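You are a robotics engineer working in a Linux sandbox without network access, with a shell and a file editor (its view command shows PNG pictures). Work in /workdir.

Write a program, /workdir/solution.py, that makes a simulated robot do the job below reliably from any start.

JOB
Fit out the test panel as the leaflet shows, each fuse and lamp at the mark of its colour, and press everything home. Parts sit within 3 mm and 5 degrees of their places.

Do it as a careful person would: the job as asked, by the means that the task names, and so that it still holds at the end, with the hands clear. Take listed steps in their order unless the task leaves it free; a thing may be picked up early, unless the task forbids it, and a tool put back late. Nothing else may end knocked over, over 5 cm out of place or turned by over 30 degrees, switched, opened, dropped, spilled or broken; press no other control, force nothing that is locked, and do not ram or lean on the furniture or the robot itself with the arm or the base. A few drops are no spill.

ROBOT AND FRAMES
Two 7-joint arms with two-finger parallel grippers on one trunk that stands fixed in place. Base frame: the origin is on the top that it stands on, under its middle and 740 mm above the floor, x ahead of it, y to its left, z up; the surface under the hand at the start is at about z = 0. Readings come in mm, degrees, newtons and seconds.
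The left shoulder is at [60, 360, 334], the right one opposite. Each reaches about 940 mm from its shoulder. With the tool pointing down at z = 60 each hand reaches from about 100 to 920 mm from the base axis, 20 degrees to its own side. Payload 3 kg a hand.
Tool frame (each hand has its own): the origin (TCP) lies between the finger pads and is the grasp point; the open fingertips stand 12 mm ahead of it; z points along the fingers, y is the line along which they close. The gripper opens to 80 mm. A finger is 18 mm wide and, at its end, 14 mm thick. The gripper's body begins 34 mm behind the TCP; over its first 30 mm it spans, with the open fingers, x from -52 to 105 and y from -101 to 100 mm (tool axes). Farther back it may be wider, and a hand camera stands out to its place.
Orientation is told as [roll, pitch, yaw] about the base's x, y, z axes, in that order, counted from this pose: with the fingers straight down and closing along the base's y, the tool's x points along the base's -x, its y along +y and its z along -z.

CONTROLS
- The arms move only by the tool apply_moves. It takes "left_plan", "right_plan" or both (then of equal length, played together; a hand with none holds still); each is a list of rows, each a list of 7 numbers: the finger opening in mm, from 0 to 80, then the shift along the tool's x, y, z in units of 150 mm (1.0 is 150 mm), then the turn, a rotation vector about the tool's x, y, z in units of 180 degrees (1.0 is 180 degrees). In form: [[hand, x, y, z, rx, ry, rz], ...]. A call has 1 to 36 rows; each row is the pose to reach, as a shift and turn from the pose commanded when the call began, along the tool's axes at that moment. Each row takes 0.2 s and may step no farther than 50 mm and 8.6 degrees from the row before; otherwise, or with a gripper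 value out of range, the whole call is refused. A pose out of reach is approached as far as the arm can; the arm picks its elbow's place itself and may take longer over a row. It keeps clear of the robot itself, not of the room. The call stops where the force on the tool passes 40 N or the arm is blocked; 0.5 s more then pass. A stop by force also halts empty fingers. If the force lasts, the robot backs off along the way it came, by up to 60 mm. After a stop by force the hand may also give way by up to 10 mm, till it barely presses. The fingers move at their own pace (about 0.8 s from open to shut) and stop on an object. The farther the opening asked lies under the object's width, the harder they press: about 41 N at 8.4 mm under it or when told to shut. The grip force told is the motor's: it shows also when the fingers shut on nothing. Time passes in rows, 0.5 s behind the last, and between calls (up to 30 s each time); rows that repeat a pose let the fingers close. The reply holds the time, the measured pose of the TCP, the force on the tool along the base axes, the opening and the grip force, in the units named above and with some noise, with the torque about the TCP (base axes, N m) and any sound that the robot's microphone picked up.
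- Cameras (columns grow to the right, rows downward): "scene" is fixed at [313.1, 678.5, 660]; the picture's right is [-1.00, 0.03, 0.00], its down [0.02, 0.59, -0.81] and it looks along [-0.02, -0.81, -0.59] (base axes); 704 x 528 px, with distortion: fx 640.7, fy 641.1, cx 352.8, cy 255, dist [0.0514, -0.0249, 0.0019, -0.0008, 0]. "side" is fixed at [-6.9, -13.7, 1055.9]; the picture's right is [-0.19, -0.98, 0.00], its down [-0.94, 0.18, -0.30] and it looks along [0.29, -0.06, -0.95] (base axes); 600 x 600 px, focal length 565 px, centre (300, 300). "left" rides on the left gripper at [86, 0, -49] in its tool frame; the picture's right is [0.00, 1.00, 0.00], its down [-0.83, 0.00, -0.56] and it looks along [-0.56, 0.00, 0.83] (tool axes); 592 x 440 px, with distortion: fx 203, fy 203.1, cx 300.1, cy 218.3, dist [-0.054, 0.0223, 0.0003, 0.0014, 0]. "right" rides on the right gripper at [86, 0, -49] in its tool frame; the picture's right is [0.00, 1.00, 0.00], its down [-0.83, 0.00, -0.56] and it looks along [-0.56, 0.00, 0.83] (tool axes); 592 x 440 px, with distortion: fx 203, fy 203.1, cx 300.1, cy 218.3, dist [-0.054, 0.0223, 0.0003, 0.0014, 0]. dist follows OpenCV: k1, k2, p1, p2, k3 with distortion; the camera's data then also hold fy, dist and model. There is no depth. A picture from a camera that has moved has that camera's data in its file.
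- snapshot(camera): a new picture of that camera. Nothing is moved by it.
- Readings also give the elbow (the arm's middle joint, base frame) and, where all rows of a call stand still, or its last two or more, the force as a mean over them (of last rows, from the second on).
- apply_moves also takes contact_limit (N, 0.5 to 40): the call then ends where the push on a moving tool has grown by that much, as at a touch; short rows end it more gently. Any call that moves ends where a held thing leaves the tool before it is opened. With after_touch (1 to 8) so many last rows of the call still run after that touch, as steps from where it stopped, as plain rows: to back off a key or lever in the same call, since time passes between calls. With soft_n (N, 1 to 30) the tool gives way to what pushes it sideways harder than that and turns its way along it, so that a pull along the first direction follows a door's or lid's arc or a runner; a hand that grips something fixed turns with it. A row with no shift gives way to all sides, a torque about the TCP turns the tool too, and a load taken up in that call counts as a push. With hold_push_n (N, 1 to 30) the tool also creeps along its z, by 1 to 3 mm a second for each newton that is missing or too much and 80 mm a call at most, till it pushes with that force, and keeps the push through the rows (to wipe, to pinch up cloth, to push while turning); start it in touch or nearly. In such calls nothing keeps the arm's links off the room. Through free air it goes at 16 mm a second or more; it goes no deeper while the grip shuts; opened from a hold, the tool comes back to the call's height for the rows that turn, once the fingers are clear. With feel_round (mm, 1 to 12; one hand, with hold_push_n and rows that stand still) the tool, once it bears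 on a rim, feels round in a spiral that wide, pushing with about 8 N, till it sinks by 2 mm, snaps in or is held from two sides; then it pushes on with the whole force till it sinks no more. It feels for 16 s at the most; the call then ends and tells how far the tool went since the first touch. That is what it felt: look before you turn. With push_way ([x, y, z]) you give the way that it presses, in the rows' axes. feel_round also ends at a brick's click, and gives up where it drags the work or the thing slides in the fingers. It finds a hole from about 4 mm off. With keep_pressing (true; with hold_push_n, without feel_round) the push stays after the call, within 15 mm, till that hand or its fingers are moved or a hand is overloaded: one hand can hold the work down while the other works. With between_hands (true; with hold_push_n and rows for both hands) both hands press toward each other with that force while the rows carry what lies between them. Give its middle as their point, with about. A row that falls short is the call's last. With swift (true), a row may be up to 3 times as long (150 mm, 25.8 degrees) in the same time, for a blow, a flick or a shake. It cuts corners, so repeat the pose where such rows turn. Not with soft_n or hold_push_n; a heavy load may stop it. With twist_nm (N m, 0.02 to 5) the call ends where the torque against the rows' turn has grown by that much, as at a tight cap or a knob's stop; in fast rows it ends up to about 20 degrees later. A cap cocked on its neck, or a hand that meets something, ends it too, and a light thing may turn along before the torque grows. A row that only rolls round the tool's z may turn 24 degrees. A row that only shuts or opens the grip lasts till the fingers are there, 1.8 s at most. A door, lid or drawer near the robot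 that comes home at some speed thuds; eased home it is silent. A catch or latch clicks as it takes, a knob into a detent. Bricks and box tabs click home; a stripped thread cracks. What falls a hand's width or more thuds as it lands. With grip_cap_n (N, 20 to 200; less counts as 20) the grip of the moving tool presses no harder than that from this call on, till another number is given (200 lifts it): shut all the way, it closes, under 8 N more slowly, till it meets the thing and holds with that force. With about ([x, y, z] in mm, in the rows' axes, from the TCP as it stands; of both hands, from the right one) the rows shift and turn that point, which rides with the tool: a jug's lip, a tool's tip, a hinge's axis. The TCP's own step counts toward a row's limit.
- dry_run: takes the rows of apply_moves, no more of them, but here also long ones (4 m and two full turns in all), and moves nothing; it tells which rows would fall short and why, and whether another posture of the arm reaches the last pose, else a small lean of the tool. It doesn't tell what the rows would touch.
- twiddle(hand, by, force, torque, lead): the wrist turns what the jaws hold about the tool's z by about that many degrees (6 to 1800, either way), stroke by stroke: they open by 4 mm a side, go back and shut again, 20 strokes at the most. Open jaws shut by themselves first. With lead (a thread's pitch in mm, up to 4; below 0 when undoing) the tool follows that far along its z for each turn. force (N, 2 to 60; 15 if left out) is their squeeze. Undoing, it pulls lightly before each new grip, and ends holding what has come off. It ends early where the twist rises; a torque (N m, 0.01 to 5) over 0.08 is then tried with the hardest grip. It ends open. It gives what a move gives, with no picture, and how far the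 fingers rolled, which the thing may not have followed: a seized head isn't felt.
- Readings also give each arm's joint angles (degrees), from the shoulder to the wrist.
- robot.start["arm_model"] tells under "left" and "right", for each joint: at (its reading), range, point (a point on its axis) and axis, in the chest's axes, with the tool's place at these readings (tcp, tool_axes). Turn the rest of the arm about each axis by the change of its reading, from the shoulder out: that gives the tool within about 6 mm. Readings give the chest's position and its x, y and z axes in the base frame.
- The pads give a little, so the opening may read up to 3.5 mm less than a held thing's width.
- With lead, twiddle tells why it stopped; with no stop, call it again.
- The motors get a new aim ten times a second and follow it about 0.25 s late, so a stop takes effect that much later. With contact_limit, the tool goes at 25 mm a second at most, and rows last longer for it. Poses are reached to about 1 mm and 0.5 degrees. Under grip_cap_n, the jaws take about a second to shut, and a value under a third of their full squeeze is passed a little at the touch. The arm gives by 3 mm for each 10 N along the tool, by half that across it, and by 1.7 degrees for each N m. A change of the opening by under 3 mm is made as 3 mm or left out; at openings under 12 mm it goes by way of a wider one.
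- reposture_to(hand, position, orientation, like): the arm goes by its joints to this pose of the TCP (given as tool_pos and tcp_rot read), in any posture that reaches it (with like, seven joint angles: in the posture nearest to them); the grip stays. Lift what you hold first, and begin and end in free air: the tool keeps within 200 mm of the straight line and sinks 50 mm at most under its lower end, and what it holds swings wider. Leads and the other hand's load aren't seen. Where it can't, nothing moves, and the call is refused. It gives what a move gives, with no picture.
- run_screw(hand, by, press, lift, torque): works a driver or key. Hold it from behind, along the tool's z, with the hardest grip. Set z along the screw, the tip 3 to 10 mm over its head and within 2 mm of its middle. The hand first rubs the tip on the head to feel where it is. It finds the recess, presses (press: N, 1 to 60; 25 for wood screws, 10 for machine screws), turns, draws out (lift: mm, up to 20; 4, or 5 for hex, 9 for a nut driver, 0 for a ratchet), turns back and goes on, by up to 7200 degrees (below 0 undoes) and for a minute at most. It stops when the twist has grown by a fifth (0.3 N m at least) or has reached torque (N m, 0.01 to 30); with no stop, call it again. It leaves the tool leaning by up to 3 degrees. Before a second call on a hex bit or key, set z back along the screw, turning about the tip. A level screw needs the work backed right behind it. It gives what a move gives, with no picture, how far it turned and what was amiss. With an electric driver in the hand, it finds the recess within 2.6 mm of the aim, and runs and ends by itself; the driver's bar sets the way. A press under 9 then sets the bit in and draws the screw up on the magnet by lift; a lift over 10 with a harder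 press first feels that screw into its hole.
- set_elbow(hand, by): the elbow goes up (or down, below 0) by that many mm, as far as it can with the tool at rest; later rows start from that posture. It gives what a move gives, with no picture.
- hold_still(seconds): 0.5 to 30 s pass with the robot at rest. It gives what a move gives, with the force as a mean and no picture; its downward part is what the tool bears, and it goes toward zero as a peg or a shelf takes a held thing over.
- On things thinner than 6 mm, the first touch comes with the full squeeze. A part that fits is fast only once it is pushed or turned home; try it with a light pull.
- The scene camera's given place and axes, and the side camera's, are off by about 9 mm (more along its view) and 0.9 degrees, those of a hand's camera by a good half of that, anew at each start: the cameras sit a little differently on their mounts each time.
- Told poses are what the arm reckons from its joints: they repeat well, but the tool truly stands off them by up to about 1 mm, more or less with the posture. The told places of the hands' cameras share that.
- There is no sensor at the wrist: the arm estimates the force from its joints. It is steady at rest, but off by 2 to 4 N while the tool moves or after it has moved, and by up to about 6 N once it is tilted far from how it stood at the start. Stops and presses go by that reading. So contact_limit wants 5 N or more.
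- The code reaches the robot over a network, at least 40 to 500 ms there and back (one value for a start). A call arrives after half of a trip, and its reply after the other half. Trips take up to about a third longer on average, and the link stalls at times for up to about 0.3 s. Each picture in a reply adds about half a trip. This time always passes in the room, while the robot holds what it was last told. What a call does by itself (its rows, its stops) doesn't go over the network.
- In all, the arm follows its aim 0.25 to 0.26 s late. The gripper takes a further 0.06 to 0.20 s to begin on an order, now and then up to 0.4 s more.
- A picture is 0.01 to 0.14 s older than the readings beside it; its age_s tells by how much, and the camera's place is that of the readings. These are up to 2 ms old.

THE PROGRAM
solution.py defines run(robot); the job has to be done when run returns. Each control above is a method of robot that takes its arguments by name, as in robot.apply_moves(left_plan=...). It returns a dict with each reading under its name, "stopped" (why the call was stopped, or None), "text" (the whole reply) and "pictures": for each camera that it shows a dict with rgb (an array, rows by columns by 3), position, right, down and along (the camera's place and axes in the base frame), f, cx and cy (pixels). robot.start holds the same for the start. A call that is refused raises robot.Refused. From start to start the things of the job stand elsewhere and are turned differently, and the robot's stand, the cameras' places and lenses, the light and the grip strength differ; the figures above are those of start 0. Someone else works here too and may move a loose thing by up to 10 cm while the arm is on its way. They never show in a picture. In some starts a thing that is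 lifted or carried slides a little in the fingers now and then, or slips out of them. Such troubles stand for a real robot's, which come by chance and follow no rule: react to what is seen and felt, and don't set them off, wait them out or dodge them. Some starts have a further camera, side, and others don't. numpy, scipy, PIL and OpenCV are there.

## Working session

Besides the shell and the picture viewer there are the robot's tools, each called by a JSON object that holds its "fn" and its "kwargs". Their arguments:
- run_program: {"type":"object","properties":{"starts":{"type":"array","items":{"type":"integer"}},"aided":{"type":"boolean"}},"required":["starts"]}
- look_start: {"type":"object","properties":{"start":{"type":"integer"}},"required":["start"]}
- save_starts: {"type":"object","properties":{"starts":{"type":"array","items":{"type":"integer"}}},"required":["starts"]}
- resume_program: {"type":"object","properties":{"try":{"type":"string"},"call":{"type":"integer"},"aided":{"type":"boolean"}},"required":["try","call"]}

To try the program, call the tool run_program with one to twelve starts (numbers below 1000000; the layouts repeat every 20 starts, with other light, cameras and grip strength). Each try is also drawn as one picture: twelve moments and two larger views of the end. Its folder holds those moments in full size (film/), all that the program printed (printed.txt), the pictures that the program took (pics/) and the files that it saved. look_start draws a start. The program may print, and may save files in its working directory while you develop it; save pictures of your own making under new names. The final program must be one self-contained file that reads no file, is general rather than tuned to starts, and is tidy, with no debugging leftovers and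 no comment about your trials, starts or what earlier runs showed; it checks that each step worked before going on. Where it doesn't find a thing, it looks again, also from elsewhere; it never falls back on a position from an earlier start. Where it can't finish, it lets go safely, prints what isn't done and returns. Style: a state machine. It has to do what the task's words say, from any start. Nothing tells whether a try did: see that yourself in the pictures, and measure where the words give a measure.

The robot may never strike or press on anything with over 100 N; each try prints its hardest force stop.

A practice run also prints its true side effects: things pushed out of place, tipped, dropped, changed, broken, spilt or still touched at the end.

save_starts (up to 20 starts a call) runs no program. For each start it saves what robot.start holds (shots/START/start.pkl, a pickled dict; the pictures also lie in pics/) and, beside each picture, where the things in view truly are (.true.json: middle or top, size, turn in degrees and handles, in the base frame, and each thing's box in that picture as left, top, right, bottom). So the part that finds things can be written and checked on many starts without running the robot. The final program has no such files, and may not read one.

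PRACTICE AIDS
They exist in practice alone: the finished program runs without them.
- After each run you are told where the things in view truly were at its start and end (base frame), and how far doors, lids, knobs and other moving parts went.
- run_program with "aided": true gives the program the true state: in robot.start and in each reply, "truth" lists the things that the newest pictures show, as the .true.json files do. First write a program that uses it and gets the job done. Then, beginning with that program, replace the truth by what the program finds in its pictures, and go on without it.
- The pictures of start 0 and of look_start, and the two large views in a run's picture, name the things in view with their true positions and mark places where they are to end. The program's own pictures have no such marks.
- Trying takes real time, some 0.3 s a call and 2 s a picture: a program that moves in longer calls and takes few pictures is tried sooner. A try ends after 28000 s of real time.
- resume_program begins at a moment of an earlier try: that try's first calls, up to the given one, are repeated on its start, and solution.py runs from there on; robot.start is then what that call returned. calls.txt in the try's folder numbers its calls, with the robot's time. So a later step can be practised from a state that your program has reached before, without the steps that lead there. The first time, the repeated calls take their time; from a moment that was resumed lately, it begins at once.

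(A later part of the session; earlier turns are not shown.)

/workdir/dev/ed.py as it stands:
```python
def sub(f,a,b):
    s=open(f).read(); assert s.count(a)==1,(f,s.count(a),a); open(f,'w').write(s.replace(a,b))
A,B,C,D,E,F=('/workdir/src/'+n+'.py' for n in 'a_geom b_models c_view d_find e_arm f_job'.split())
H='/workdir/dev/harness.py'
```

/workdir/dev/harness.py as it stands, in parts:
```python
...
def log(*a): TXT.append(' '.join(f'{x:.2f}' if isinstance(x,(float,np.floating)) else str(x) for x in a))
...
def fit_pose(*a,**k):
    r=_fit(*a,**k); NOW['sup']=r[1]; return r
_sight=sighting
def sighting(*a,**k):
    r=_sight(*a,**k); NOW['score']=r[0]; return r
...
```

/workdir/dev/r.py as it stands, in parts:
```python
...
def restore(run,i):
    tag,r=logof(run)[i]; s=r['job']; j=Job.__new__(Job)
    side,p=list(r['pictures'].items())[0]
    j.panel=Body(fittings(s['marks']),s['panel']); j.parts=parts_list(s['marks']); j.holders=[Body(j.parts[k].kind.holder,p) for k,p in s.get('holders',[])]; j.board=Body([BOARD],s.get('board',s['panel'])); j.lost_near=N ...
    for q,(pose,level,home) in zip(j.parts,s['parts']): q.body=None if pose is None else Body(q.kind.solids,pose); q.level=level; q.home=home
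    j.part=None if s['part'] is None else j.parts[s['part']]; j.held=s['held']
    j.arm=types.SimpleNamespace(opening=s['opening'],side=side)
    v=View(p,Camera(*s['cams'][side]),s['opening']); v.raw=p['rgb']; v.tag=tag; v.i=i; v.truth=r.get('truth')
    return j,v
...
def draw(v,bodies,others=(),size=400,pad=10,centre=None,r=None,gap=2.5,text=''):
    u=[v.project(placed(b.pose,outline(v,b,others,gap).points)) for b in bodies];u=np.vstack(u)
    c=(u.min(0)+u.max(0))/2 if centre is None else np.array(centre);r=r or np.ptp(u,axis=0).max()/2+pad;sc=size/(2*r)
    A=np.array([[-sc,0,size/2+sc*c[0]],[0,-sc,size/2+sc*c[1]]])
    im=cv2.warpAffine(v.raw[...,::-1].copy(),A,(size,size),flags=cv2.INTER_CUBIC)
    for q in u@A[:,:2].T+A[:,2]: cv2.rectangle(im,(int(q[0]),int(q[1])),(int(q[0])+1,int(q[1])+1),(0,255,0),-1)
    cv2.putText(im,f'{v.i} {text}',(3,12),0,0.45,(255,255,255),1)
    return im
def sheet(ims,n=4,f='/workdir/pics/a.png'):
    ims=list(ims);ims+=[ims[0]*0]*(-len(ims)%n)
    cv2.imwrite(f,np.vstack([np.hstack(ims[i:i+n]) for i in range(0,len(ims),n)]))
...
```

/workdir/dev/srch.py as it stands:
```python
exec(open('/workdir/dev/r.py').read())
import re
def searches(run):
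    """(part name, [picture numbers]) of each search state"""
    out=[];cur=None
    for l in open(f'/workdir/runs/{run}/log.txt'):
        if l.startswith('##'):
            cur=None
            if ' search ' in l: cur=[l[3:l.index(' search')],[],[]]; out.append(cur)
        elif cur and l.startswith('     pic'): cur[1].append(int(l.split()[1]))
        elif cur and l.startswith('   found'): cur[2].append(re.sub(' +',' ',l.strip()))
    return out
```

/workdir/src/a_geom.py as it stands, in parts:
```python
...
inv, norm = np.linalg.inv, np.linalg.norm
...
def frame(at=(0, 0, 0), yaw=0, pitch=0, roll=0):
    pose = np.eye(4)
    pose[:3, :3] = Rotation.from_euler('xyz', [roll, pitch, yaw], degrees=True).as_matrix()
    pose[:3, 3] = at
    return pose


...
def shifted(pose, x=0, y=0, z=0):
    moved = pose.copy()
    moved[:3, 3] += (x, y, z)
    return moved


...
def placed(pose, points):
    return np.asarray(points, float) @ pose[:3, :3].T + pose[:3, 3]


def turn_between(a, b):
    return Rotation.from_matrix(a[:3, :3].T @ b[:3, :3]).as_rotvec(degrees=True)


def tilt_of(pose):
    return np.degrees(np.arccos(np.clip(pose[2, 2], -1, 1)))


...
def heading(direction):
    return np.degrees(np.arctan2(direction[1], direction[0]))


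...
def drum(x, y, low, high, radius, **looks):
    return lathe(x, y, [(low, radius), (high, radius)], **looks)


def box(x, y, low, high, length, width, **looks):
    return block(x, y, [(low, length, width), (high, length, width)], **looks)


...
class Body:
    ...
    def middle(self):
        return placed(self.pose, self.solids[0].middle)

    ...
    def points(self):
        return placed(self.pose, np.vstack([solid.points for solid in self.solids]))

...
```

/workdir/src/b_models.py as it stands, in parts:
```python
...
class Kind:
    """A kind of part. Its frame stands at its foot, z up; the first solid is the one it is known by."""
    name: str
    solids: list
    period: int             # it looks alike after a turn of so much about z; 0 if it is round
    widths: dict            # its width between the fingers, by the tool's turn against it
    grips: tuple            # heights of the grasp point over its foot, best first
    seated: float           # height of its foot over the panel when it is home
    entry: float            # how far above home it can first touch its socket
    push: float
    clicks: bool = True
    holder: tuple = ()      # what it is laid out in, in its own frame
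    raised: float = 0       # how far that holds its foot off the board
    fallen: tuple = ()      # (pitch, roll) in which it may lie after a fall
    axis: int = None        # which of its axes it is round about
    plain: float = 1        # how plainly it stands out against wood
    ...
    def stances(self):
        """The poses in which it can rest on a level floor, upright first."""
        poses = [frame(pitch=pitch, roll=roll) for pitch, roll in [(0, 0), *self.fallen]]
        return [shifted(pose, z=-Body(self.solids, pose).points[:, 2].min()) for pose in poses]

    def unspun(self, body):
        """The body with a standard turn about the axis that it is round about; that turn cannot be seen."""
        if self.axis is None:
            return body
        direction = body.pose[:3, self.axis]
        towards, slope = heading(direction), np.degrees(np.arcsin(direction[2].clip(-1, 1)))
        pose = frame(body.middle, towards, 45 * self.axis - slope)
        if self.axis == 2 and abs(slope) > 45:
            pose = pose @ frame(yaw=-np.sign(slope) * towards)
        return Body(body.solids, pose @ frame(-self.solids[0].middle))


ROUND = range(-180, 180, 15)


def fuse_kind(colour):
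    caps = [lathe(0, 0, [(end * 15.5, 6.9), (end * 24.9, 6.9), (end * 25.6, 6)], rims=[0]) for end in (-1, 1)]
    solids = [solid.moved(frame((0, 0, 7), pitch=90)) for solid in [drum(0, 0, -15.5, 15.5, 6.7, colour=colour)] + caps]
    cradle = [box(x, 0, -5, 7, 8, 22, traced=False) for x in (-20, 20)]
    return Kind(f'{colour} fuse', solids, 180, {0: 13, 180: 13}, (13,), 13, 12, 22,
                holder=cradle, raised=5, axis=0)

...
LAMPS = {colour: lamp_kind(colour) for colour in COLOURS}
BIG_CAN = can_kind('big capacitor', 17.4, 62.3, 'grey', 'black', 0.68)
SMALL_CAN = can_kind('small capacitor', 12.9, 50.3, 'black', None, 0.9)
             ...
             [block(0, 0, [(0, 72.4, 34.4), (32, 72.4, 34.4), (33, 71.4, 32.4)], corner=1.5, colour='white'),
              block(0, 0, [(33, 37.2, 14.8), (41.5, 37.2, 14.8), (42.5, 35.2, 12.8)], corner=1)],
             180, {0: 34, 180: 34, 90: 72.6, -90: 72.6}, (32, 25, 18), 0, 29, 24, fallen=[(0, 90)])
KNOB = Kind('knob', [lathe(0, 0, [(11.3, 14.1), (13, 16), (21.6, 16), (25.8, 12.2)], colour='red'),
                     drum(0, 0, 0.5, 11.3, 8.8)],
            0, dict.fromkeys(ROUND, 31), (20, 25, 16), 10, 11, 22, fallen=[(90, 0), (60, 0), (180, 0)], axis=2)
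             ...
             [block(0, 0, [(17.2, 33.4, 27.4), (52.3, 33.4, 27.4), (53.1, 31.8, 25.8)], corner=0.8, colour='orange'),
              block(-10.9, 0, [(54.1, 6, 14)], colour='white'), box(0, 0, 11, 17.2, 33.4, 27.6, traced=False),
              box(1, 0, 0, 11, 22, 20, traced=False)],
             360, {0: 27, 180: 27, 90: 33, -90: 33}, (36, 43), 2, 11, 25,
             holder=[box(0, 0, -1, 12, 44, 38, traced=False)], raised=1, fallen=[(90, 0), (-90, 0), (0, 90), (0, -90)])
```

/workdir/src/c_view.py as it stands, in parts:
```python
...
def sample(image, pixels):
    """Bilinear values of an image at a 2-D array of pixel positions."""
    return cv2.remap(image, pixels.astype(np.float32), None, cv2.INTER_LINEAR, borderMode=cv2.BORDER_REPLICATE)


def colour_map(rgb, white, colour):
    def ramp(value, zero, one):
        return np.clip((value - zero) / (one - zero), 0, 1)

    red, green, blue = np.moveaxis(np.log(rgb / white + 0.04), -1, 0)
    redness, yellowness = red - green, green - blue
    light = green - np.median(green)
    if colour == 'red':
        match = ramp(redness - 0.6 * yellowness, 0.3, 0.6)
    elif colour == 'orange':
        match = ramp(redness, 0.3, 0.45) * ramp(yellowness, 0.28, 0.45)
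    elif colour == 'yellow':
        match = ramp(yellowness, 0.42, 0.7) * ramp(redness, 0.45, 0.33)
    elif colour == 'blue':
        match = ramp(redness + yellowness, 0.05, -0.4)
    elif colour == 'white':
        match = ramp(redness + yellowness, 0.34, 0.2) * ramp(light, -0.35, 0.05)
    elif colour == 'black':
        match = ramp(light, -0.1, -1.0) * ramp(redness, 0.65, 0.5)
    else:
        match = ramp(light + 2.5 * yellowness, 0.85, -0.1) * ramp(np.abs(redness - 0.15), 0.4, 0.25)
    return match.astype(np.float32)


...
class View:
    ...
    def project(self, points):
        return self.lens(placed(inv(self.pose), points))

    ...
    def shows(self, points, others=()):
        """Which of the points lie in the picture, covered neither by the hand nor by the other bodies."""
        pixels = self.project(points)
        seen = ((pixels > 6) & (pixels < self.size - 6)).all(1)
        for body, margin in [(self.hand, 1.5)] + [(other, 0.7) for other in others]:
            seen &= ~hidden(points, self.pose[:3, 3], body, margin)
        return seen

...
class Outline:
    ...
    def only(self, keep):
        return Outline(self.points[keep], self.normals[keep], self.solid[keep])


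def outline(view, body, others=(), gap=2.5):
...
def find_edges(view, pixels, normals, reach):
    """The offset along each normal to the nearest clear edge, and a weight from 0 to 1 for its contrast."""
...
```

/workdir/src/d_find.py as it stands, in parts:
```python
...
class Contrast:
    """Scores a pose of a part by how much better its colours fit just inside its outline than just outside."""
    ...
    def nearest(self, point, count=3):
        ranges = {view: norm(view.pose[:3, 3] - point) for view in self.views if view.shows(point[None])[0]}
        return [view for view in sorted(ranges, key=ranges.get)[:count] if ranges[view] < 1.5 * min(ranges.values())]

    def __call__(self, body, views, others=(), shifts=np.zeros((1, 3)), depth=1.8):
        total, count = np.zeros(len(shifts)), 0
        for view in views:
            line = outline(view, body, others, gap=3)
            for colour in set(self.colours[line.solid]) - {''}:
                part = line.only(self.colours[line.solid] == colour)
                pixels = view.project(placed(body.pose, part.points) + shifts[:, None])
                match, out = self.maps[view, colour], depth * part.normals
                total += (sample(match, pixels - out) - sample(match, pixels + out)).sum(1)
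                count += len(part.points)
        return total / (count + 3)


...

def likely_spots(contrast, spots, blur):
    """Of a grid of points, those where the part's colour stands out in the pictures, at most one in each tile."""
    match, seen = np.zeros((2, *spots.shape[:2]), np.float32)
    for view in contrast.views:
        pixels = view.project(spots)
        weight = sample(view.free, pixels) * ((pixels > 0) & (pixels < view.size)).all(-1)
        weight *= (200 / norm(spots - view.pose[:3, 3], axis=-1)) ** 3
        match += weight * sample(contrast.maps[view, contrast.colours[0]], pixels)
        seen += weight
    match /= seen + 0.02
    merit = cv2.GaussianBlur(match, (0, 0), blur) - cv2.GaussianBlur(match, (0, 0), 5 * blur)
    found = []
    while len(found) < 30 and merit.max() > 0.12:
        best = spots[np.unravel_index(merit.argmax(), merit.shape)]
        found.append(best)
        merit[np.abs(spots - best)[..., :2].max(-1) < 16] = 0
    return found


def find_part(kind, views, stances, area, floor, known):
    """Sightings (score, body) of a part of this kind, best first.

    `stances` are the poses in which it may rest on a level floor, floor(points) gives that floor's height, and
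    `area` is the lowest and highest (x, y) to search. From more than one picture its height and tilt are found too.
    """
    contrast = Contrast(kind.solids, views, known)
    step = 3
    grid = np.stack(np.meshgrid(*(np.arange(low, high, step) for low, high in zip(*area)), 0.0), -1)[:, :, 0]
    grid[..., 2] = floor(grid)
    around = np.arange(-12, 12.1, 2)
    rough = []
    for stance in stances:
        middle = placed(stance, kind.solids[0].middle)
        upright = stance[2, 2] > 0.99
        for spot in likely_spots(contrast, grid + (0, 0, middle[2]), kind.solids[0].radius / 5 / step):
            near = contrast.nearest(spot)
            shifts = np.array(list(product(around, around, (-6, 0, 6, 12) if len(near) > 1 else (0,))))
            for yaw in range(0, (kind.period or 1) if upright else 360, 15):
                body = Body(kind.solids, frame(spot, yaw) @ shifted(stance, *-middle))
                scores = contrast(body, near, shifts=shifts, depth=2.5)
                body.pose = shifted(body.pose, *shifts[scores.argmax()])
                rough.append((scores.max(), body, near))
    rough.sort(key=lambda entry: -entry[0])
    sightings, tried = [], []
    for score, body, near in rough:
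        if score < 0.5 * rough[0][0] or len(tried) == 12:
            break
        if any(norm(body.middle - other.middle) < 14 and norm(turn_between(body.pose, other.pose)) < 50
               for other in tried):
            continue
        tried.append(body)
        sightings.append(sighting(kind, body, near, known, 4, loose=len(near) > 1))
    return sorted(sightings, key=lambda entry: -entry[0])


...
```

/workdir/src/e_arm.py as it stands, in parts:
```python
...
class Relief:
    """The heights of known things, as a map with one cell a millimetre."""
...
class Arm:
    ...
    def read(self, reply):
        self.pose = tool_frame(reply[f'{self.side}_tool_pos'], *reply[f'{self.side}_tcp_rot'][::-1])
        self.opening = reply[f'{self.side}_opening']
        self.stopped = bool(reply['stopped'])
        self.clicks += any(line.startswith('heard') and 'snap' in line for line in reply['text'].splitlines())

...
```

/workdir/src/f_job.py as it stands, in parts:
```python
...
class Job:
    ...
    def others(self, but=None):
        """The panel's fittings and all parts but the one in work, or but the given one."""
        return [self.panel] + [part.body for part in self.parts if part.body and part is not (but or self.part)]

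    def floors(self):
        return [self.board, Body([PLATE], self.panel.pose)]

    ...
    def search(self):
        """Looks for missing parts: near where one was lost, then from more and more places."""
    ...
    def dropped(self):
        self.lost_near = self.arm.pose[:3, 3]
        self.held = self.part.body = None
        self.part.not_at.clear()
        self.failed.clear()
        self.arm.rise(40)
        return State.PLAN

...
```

View /workdir/pics/a.png

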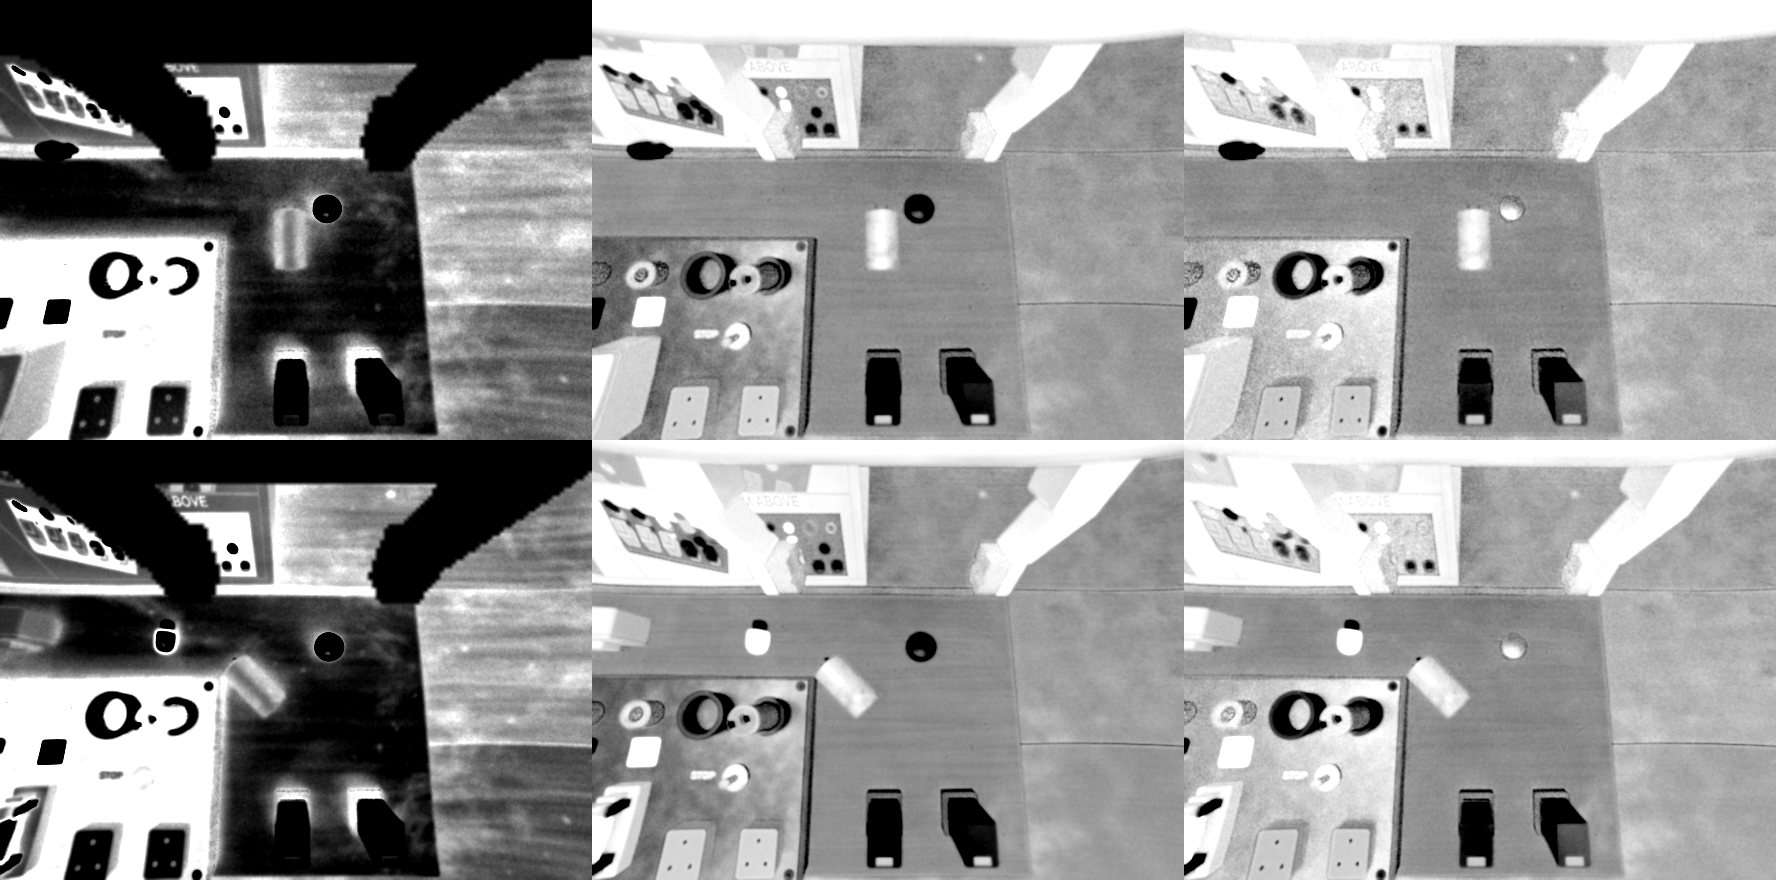

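```bash
cd /workdir; cp -r src dev/src_v2; python - <<'E'
exec(open('dev/ed.py').read())
sub(C,"""        match = ramp(redness + yellowness, 0.34, 0.2) * ramp(light, -0.35, 0.05)""","""        match = ramp(redness + yellowness, 0.38, 0.2) * ramp(light, -0.9, -0.3)""")
sub(C,"""        match = ramp(light + 2.5 * yellowness, 0.85, -0.1) * ramp(np.abs(redness - 0.15), 0.4, 0.25)""","""        match = ramp(np.abs(redness + yellowness), 0.45, 0.12)""")
sub(A,"""    solids: list
    pose: np.ndarray

""","""    solids: list
    pose: np.ndarray
    level: bool = False     # it rests squarely on a floor of known height

""")
sub(B,"""        return Body(body.solids, pose @ frame(-self.solids[0].middle))
""","""        return Body(body.solids, pose @ frame(-self.solids[0].middle))

    def settled(self, body, ground):
        \"\"\"The body in the nearest pose in which it rests squarely, in its holder or on a floor of that height.\"\"\"
        body, choices = self.unspun(body), []
        for stance in self.stances + [frame((0, 0, self.raised))]:
            axis = 0 if abs(stance[2, 0]) < 0.5 else 2
            pose = frame((0, 0, ground), heading(body.pose[:3, axis]) - heading(stance[:3, axis])) @ stance
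            shift = body.middle - placed(pose, self.solids[0].middle)
            choices.append((norm(turn_between(pose, body.pose)) + 2 * abs(shift[2]), shifted(pose, *shift[:2])))
        return Body(body.solids, min(choices, key=lambda choice: choice[0])[1], level=True)
""")
sub(B,"fallen=[(0, 90)])","fallen=[(0, 90), (0, -90), (90, 0), (-90, 0)])")
sub(B,"raised=1, fallen=[(90, 0), (-90, 0), (0, 90), (0, -90)])","raised=1,\n             fallen=[(90, 0), (-90, 0), (0, 90), (0, -90), (180, 0)])")
s=open(D).read()
i=s.index("def sighting("); j=s.index("def likely_spots")
s=s[:i].rstrip('\n')+'''

    def score(self, body, views, others=()):
        """How well the pictures bear a pose out, by colours and by edges; details count for it or against it."""
        merit, count = 0, 3
        for view in views:
            line = outline(view, body, others)
            if len(line.points):
                offset, weight = find_edges(view, view.project(placed(body.pose, line.points)), line.normals, 1.5)
                detail = line.solid > 0
                merit += ((np.minimum(2 * weight, 1) * (np.abs(offset) < 0.7) - 0.3 * detail) / (1 + detail)).sum()
                count += (~detail).sum()
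        return float(self(body, views, others)[0] + merit / count) / 2


def sighting(kind, body, views, others, slack, floor=None):
    """(score, body): a part fitted to the pictures from a pose that is right within about `slack`.

    Its height and tilt stay as they are, unless there are several pictures and floor(points) tells the height of
    the floor: then it is taken to rest squarely on that, or to lean on something if that fits clearly better.
    """
    contrast = Contrast(kind.solids, views, others)

    def fitted(start, loose):
        spin = 4 if kind.period or 20 < tilt_of(start.pose) < 160 else 0.01
        spread, found = (slack, slack, *((slack, 4, 4) if loose else (0.01,) * 3), spin), start
        for reaches in ((4, 3), (2, 1.5)):
            found, _ = fit_pose(views, found, spread, others, reaches)
        found.level = start.level and not loose
        return contrast.score(found, views, others) / kind.plain, found

    if not floor or len(views) < 2:
        return fitted(body, loose=False)
    score, leaning = fitted(body, loose=True)
    sunk = (floor(leaning.points) - leaning.points[:, 2]).max() > 4
    return max(fitted(kind.settled(leaning, floor(leaning.middle)), loose=False),
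               (score - 0.06 - 0.15 * sunk, kind.unspun(leaning)), key=lambda entry: entry[0])


'''+s[j:]
open(D,'w').write(s)
sub(D,"(-6, 0, 6, 12) if len","(0, 6, 12, 18) if len")
sub(D,"""            for yaw in range(0, (kind.period or 1) if upright else 360, 15):
                body = Body(kind.solids, frame(spot, yaw) @ shifted(stance, *-middle))""","""            for yaw in range(0, (kind.period or 1) if upright else 360, 15):
                body = Body(kind.solids, frame(spot, yaw) @ shifted(stance, *-middle), level=True)""")
sub(D,"upright = stance[2, 2] > 0.99","upright = abs(stance[2, 2]) > 0.99")
sub(D,"sighting(kind, body, near, known, 4, loose=len(near) > 1)","sighting(kind, body, near, known, 4, floor)")
E
sed -i 's/q.level=level; q.home=home/q.home=home; q.body and setattr(q.body,"level",level)/' dev/r.py
cat > dev/w6.py <<'E'
exec(open('/workdir/dev/srch.py').read())
from multiprocessing import Pool
def one(a):
    run,name,ids,was=a
    j=restore(run,ids[0])[0]; vs=[restore(run,i)[1] for i in ids[:3]]; k=j.part.kind
    near=vs[1].tool[:2,3]-(90,0)*np.array(vs[1].tool[0,3]<469); t=time.process_time()
    known=j.others()
    S=find_part(k,vs,k.stances,(near-190,near+190),Relief(j.floors()).under,known)
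    if not S: return f'{run[9:]}/{ids[0]} {name} none',np.zeros((220,220,3),np.uint8)
    s,b=S[0]
    far=next((x for x,c in S if norm(c.middle-b.middle)>25),0)
    per=lambda c: min(norm(turn_between(c.pose,b.pose@frame(yaw=y))) for y in range(0,360,k.period or 10)) if k.axis!=0 else 0
    riv=next(((round(x,2),round(tilt_of(c.pose))) for x,c in S if norm(c.middle-b.middle)<25 and per(c)>40),0)
    v=min(vs,key=lambda v:norm(v.pose[:3,3]-b.middle)+1e3*(1-v.shows(b.points).mean()))
    try: im=draw(v,[b],(),size=220,pad=12,text=f'{s:.2f} t{tilt_of(b.pose):.0f}{"" if b.level else "~"}')
    except Exception: im=np.zeros((220,220,3),np.uint8)
    return f'{run[9:]}/{ids[0]} {name[-6:]} {s:.2f} {b.middle.round().astype(int)} t{tilt_of(b.pose):.0f}{"" if b.level else "~"} far {far:.2f} riv {riv} {time.process_time()-t:.0f}s',im
jobs=[]
for run in sys.argv[1:]:
    L=open(f'runs/{run}/log.txt').read()
    for m in re.finditer(r'## ([a-z ]+) dropped.*?## [a-z ]+ search.*?pic (\d+)',L,re.S):
        i=int(m.group(2)); jobs.append((run,m.group(1),[i,i+1,i+2],0))
    for s in searches(run):
        if s[0]=='knob' and s[1][0] not in [j[2][0] for j in jobs if j[0]==run]: jobs.append((run,s[0],s[1][:3],0))
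with Pool(2) as p: R=p.map(one,jobs,chunksize=4)
for t,_ in R: print(t)
sheet([im for _,im in R],8)
E
OMP_NUM_THREADS=1 timeout 570 python dev/w6.py 017_start2 017_start3 017_start12
```

```text
2/20 e fuse 0.82 [280 226  23] t0 far 0.00 riv 0 1s
2/32 w fuse 0.89 [280  95  23] t0 far 0.00 riv 0 1s
2/48 d fuse 0.93 [279 161  23] t0 far 0.00 riv 0 1s
2/65  cover 0.80 [401 160  33] t0 far 0.51 riv (0.73, 90) 34s
2/78  cover 0.78 [399 101  28] t90 far 0.43 riv (0.77, 0) 42s
2/117  cover 0.86 [397 120  33] t0 far 0.44 riv (0.84, 90) 37s
2/177 e lamp 0.23 [ 69 273  30] t0 far 0.20 riv (0.22, 90) 1s
2/203 w lamp 0.73 [490 -38  11] t90 far 0.46 riv (0.5, 90) 4s
2/216 d lamp 0.90 [283  71  22] t90 far 0.00 riv (0.5, 90) 1s
2/228 acitor 0.40 [ 494 -358   13] t90 far 0.39 riv (0.36, 90) 8s
2/240 acitor 0.56 [ 385 -353   28] t90 far 0.49 riv (0.53, 90) 11s
2/257 knob 0.97 [ 294 -338   19] t180 far 0.00 riv (np.float64(0.66), 3) 2s
2/300 relay 0.74 [ 235 -355   42] t178~ far 0.00 riv (0.73, 0) 11s
2/312 relay 0.76 [ 236 -435   42] t178~ far 0.00 riv (np.float64(0.75), 178) 8s
2/275 knob 0.73 [ 251 -197   50] t65~ far 0.00 riv (np.float64(0.64), 16) 3s
3/24 e fuse 0.92 [277 226  23] t0 far 0.00 riv 0 1s
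3/37 w fuse 0.96 [275  60  18] t0 far -0.20 riv 0 1s
3/49 d fuse 0.94 [280 160  23] t0 far 0.00 riv 0 1s
3/61  cover 0.86 [401 160  33] t0 far 0.41 riv (0.76, 90) 44s
3/73  cover 0.86 [405  96  33] t0 far 0.40 riv (0.8, 90) 36s
3/80  cover 0.89 [377 117  28] t90 far 0.00 riv (0.72, 90) 44s
3/120  cover 0.84 [401 226  33] t0 far 0.41 riv (0.74, 90) 36s
3/132 e lamp 0.85 [205 160  41] t0 far 0.00 riv (np.float64(0.48), 100) 1s
3/144 w lamp 0.90 [204 225  41] t0 far 0.00 riv (np.float64(0.5), 106) 1s
3/156 d lamp 0.81 [ 75 110  11] t90 far 0.00 riv (0.73, 90) 1s
3/234 acitor 0.39 [ 245 -450   24] t90 far 0.35 riv 0 9s
3/249 acitor 0.59 [ 325 -356   52] t0 far 0.54 riv 0 11s
3/264 knob 0.92 [ 388 -366   29] t0 far 0.00 riv (np.float64(0.79), 173) 2s
3/277 relay 0.47 [ 240 -299   24] t180 far 0.00 riv (0.46, 90) 13s
3/291 relay 0.75 [ 227 -347   63] t1~ far 0.35 riv (np.float64(0.73), 180) 16s
12/20 e fuse 0.92 [281 225  23] t0 far 0.00 riv 0 1s
12/33 w fuse 0.99 [240 -17  50] t20~ far 0.19 riv 0 1s
12/46 d fuse 1.01 [397  45  18] t0 far 0.00 riv 0 1s
12/59  cover 0.67 [315  73  31] t103~ far 0.33 riv (np.float64(0.63), 87) 45s
12/95  cover 0.78 [399  96  33] t0 far 0.47 riv (0.72, 90) 43s
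12/107  cover 0.75 [394 213  33] t0 far 0.30 riv (0.7, 90) 32s
12/171 blue lamp none
12/241 yellow lamp none
12/272 d lamp 0.78 [235  61  22] t92~ far 0.00 riv (0.47, 90) 1s
12/284 acitor 0.68 [ 319 -438   44] t0 far 0.42 riv 0 8s
12/299 acitor 0.60 [ 373 -310   28] t90 far 0.52 riv (0.54, 90) 11s
12/318 knob 0.96 [ 373 -443   19] t180 far 0.00 riv (np.float64(0.7), 7) 3s
12/352 relay 0.71 [ 224 -299   31] t116~ far 0.00 riv (np.float64(0.69), 149) 13s
12/366 relay 0.72 [ 235 -356   52] t0 far 0.60 riv (np.float64(0.72), 178) 17s
12/312 knob 0.92 [ 410 -395   29] t0 far 0.00 riv (np.float64(0.81), 168) 3s
12/342 knob 0.73 [ 247 -223   50] t60 far 0.00 riv (np.float64(0.6), 104) 2s
```

View /workdir/pics/a.png

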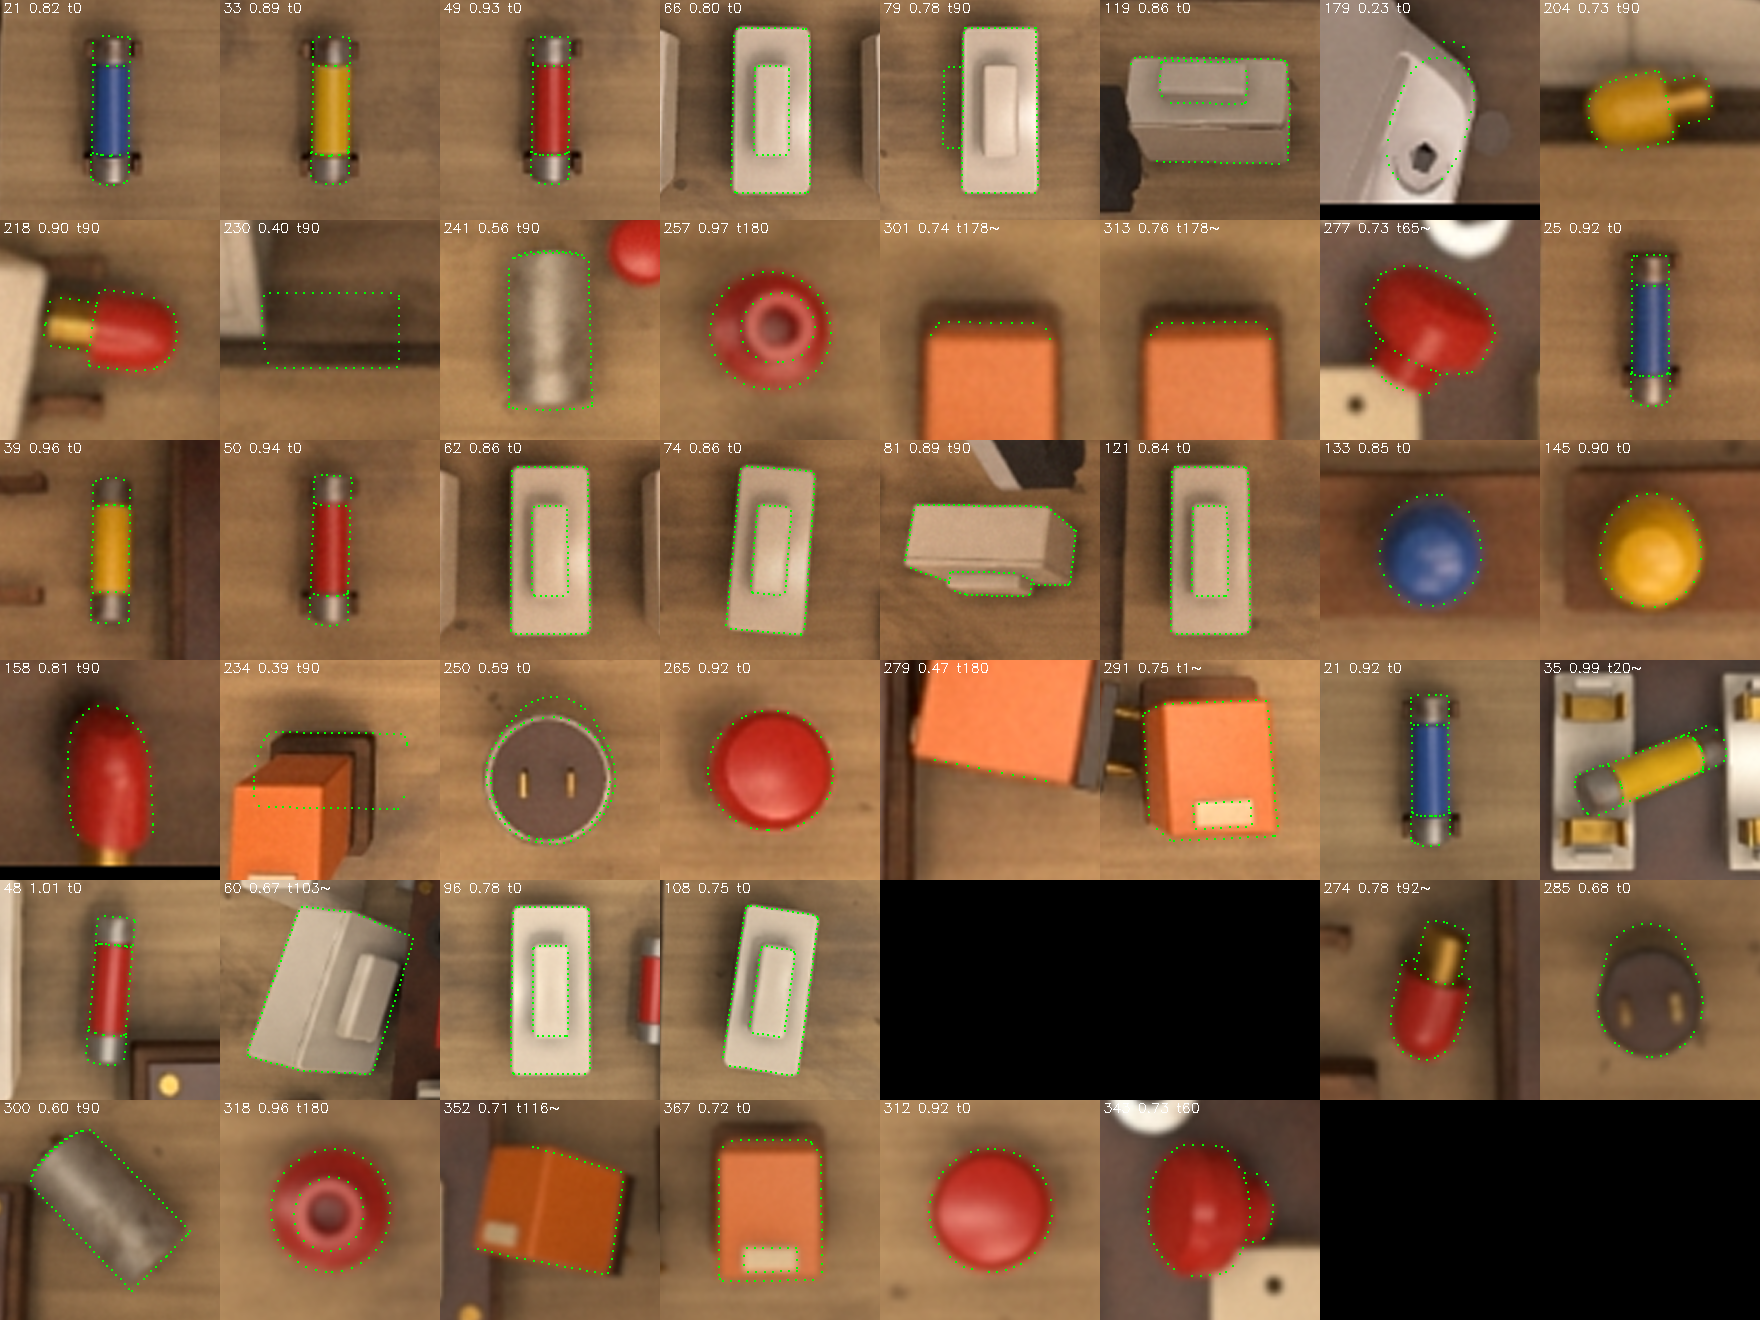

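```bash
cd /workdir; cat > dev/w7.py <<'E'
exec(open('/workdir/dev/srch.py').read())
for run,i,at,st,yaw in (('017_start2',228,(326,-433),0,0),('017_start3',234,(325,-436),0,0),('017_start2',240,(385,-353),1,0),('017_start12',299,(373,-310),1,45),('017_start3',249,(325,-356),0,0)):
    vs=[restore(run,k)[1] for k in range(i,i+3)]; j=restore(run,i)[0]; k=j.part.kind; fl=Relief(j.floors()).under
    b=Body(k.solids,frame((*at,11),yaw)@k.stances[st],True); b.pose=shifted(b.pose,*(np.array(at)-b.middle[:2]))
    s,b=sighting(k,b,vs,j.others(),4,fl); c=Contrast(k.solids,vs,j.others())
    print(run,k.name,round(s*k.plain,2),'contrast',c(b,vs,j.others()),c(b,vs,j.others(),depth=3),b.middle)
    near=np.array([325,at[1]]); 
    grid = np.stack(np.meshgrid(*(np.arange(lo,hi,3) for lo,hi in zip(near-170,near+170)), 0.0), -1)[:, :, 0]; grid[...,2]=fl(grid)
    sp=likely_spots(c,grid+(0,0,b.middle[2]-11),k.solids[0].radius/15); d=norm(np.array(sp)[:,:2]-b.middle[:2],axis=1); print('   spots',len(sp),'rank',d.argmin(),d.min().round())
    for s,b in find_part(k,vs,k.stances,(near-170,near+170),fl,j.others())[:4]: print('     ',round(s*k.plain,2),c(b,c.nearest(b.middle),j.others()),b.middle.round(),round(tilt_of(b.pose)),len(c.nearest(b.middle)))
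E
python dev/w7.py
```

```text
017_start2 small capacitor 0.59 contrast [0.24] [0.26] [ 325.69 -433.27   44.08]
   spots 30 rank 18 6.0
      0.59 [0.24] [ 326. -433.   44.] 0 3
      0.36 [0.28] [ 494. -358.   13.] 90 2
      0.33 [0.2] [ 476. -304.   13.] 90 1
      0.33 [0.26] [ 494. -341.   13.] 90 2
017_start3 small capacitor 0.54 contrast [0.24] [0.21] [ 324.6  -435.56   44.45]
   spots 30 rank 20 9.0
      0.35 [0.32] [ 245. -450.   24.] 90 3
      0.31 [0.25] [ 493. -364.   13.] 90 2
      0.3 [0.22] [ 494. -383.   13.] 90 3
      0.3 [0.21] [ 493. -340.   13.] 90 2
017_start2 big capacitor 0.38 contrast [0.3] [0.42] [ 384.76 -352.96   28.24]
   spots 30 rank 0 2.0
      0.38 [0.3] [ 385. -353.   28.] 90 3
      0.36 [0.29] [ 367. -353.   28.] 90 3
      0.33 [0.24] [ 512. -279.   17.] 90 2
      0.32 [0.12] [ 511. -299.   17.] 90 3
017_start12 big capacitor 0.41 contrast [0.35] [0.46] [ 373.06 -309.64   28.47]
   spots 30 rank 0 2.0
      0.4 [0.35] [ 373. -310.   28.] 90 3
      0.37 [0.24] [ 509. -216.   17.] 90 1
      0.37 [0.34] [ 360. -322.   28.] 90 3
      0.35 [0.23] [ 510. -289.   17.] 90 2
017_start3 big capacitor 0.38 contrast [0.24] [0.28] [ 325.08 -355.57   52.44]
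   spots 30 rank 1 2.0
      0.38 [0.24] [ 325. -356.   52.] 0 3
      0.35 [0.24] [ 503. -201.   26.] 94 1
      0.33 [0.2] [ 490. -206.   42.] 95 1
      0.27 [0.26] [ 497. -188.   34.] 84 1
```

```bash
cd /workdir; python - <<'E'
exec(open('dev/ed.py').read())
sub(C,"""    elif colour == 'black':
        match = ramp(light, -0.1, -1.0) * ramp(redness, 0.65, 0.5)
""","""    elif colour == 'brown':
        match = ramp(light, -0.1, -0.8) * ramp(redness, 0.65, 0.5)
    elif colour == 'black':
        match = ramp(np.abs(redness + yellowness), 0.45, 0.2) * ramp(light, 0.1, -0.5)
""")
sub(B,"'grey', 'black', 0.68)","'grey', 'brown', 0.7)")
sub(B,"fallen=[(0, 90), (0, -90), (90, 0), (-90, 0)])","fallen=[(0, 90), (90, 0)])")
sub(B,"box(0, 0, 11, 17.2, 33.4, 27.6, traced=False),","box(0, 0, 11.5, 17.2, 33.4, 27.6),")
sub(D,"depth=1.8):","depth=2.5):")
sub(D,"shifts=shifts, depth=2.5)","shifts=shifts)")
sub(D,"""merit += ((np.minimum(2 * weight, 1) * (np.abs(offset) < 0.7) - 0.3 * detail) / (1 + detail)).sum()""","""merit += (np.minimum(2 * weight, 1) * (np.abs(offset) < 0.7) - 0.3 * detail).sum()""")
sub(D,"around = np.arange(-12, 12.1, 2)","around = np.arange(-12, 12.1, 3)")
sub(D,"(0, 6, 12, 18) if len","(0, 8, 16) if len")
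sub(D,"len(found) < 30 and merit.max() > 0.12","len(found) < 16 and merit.max() > 0.12")
E
sed -i 's/(near-190,near+190)/(near-190,np.minimum(near+190,(500,1e3)))/; s/round(x,2),round(tilt/round(float(x),2),round(tilt/' dev/w6.py
OMP_NUM_THREADS=1 timeout 570 python dev/w6.py 017_start2 017_start3 017_start12 | grep -v 'fuse '
```

```text
2/65  cover 0.84 [401 160  33] t0 far 0.00 riv (0.75, 90) 6s
2/78  cover 0.81 [399  96  33] t0 far 0.37 riv (0.81, 90) 6s
2/117  cover 0.87 [397 120  33] t0 far 0.50 riv (0.85, 90) 5s
2/177 e lamp 0.24 [ 43 278  11] t90 far 0.23 riv (0.22, 90) 1s
2/203 w lamp 0.70 [491 -38  11] t90 far 0.37 riv (0.51, 90) 2s
2/216 d lamp 0.93 [283  71  22] t90 far 0.00 riv (0.57, 90) 1s
2/228 acitor 0.70 [ 326 -433   44] t0 far 0.45 riv 0 2s
2/240 acitor 0.61 [ 385 -353   28] t90 far 0.51 riv (0.61, 90) 3s
2/257 knob 1.03 [ 294 -338   19] t180 far 0.00 riv (0.68, 5) 2s
2/300 relay 0.99 [ 235 -355   40] t178~ far 0.00 riv (0.98, 178) 5s
2/312 relay 0.98 [ 236 -436   32] t177~ far 0.00 riv (0.92, 177) 4s
2/275 knob 0.77 [ 251 -196   50] t60 far 0.00 riv (0.68, 16) 2s
3/61  cover 0.92 [401 160  33] t0 far 0.00 riv (0.81, 90) 5s
3/73  cover 0.91 [405  96  33] t0 far 0.38 riv (0.87, 90) 6s
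3/80  cover 0.93 [377 117  28] t90 far 0.39 riv (0.73, 90) 5s
3/120  cover 0.92 [401 226  33] t0 far 0.00 riv (0.8, 90) 5s
3/132 e lamp 0.87 [205 160  41] t0 far 0.00 riv (0.51, 106) 1s
3/144 w lamp 0.95 [204 225  41] t0 far 0.00 riv (0.55, 109) 1s
3/156 d lamp 0.82 [ 75 110  11] t90 far 0.00 riv (0.71, 90) 1s
3/234 acitor 0.62 [ 325 -436   44] t0 far 0.34 riv 0 3s
3/249 acitor 0.65 [ 325 -356   52] t0 far 0.55 riv 0 3s
3/264 knob 0.92 [ 388 -366   29] t0 far 0.00 riv (0.86, 45) 1s
3/277 relay 0.70 [ 241 -294   25] t90 far 0.00 riv (0.69, 90) 7s
3/291 relay 0.92 [ 226 -349   44] t178~ far 0.00 riv (0.91, 178) 9s
12/59  cover 0.72 [315  73  31] t103~ far 0.33 riv (0.68, 87) 7s
12/95  cover 0.85 [399  96  33] t0 far 0.36 riv (0.76, 90) 7s
12/107  cover 0.81 [394 213  33] t0 far 0.28 riv (0.76, 90) 7s
12/171 blue lamp none
12/241 yellow lamp none
12/272 d lamp 0.82 [235  61  22] t90 far 0.00 riv (0.48, 79) 1s
12/284 acitor 0.71 [ 319 -438   44] t0 far 0.57 riv 0 2s
12/299 acitor 0.66 [ 373 -310   28] t90 far 0.58 riv (0.6, 90) 3s
12/318 knob 1.05 [ 373 -443   19] t180 far 0.00 riv (0.72, 8) 2s
12/352 relay 0.60 [ 228 -286   48] t177~ far 0.59 riv (0.6, 180) 7s
12/366 relay 0.97 [ 235 -356   41] t178~ far 0.85 riv (0.94, 178) 9s
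12/312 knob 0.92 [ 410 -395   29] t0 far 0.00 riv (0.81, 45) 2s
12/342 knob 0.80 [ 247 -223   50] t60 far 0.00 riv (0.65, 0) 2s
```

```bash
cd /workdir; python - <<'E'
exec(open('dev/ed.py').read())
sub(B,"box(0, 0, 11.5, 17.2, 33.4, 27.6),","box(0, 0, 11.5, 17.2, 33.4, 27.6, colour='black'),")
sub(B,"(42.5, 35.2, 12.8)], corner=1)]","(42.5, 35.2, 12.8)], corner=1, colour='white')]")
sub(B,"drum(0, 0, 0.5, 11.3, 8.8)]","drum(0, 0, 0.5, 11.3, 8.8, colour='red')]")
sub(D,"""            for colour in set(self.colours[line.solid]) - {''}:
                part = line.only(self.colours[line.solid] == colour)
                pixels = view.project(placed(body.pose, part.points) + shifts[:, None])
                match, out = self.maps[view, colour], depth * part.normals
                total += (sample(match, pixels - out) - sample(match, pixels + out)).sum(1)
                count += len(part.points)
""","""            for index in np.unique(line.solid[self.colours[line.solid] != '']):
                piece = line.only(line.solid == index)
                pixels = view.project(placed(body.pose, piece.points) + shifts[:, None])
                match, out = self.maps[view, self.colours[index]], depth * piece.normals
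                stands_out = index == 0 or self.colours[index] != self.colours[0]
                total += (sample(match, pixels - out) - (sample(match, pixels + out) if stands_out else 1)).sum(1)
                count += len(piece.points) * stands_out
""")
sub(D,"count += (~detail).sum()","count += max((~detail).sum(), 0.7 * len(detail))")
E
OMP_NUM_THREADS=1 timeout 570 python dev/w6.py 017_start2 017_start3 017_start12 | grep -v 'fuse \|lamp'
```

```text
2/65  cover 0.82 [401 160  33] t0 far 0.00 riv (0.69, 90) 7s
2/78  cover 0.79 [399  96  33] t0 far 0.00 riv (0.69, 90) 8s
2/117  cover 0.85 [401 120  28] t90 far 0.50 riv (0.82, 0) 6s
2/228 acitor 0.70 [ 326 -433   44] t0 far 0.45 riv 0 3s
2/240 acitor 0.61 [ 385 -353   28] t90 far 0.51 riv (0.61, 90) 3s
2/257 knob 0.94 [ 294 -338   19] t180 far 0.00 riv (0.68, 5) 2s
2/300 relay 0.71 [ 235 -355   52] t0 far 0.30 riv (0.48, 0) 7s
2/312 relay 0.72 [ 235 -435   52] t0 far 0.00 riv (0.51, 0) 6s
2/275 knob 0.77 [ 251 -196   50] t60 far 0.00 riv (0.68, 16) 2s
3/61  cover 0.89 [401 160  33] t0 far 0.00 riv (0.71, 90) 7s
3/73  cover 0.89 [405  96  33] t0 far 0.32 riv (0.74, 90) 7s
3/80  cover 0.86 [377 117  28] t90 far 0.00 riv (0.71, 90) 7s
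3/120  cover 0.89 [401 226  33] t0 far 0.00 riv (0.67, 90) 7s
3/234 acitor 0.62 [ 325 -436   44] t0 far 0.34 riv 0 3s
3/249 acitor 0.56 [ 325 -356   52] t0 far 0.55 riv 0 4s
3/264 knob 0.92 [ 388 -366   29] t0 far 0.00 riv (0.85, 45) 2s
3/277 relay 0.65 [ 241 -294   25] t90 far 0.00 riv (0.64, 90) 10s
3/291 relay 0.79 [ 227 -347   63] t1~ far 0.00 riv (0.61, 2) 13s
12/59  cover 0.72 [315  73  31] t103~ far 0.28 riv (0.59, 87) 8s
12/95  cover 0.82 [399  96  33] t0 far 0.34 riv (0.69, 90) 7s
12/107  cover 0.79 [394 213  33] t0 far 0.28 riv (0.66, 90) 8s
12/284 acitor 0.71 [ 319 -438   44] t0 far 0.57 riv 0 2s
12/299 acitor 0.66 [ 373 -310   28] t90 far 0.58 riv (0.6, 90) 3s
12/318 knob 0.98 [ 373 -443   19] t180 far 0.00 riv (0.72, 8) 2s
12/352 relay 0.49 [ 220 -298   25] t90 far 0.00 riv (0.47, 90) 9s
12/366 relay 0.71 [ 235 -356   52] t0 far 0.69 riv 0 12s
12/312 knob 0.92 [ 410 -395   29] t0 far 0.00 riv (0.76, 168) 2s
12/342 knob 0.80 [ 247 -223   50] t60 far 0.00 riv (0.65, 0) 2s
```

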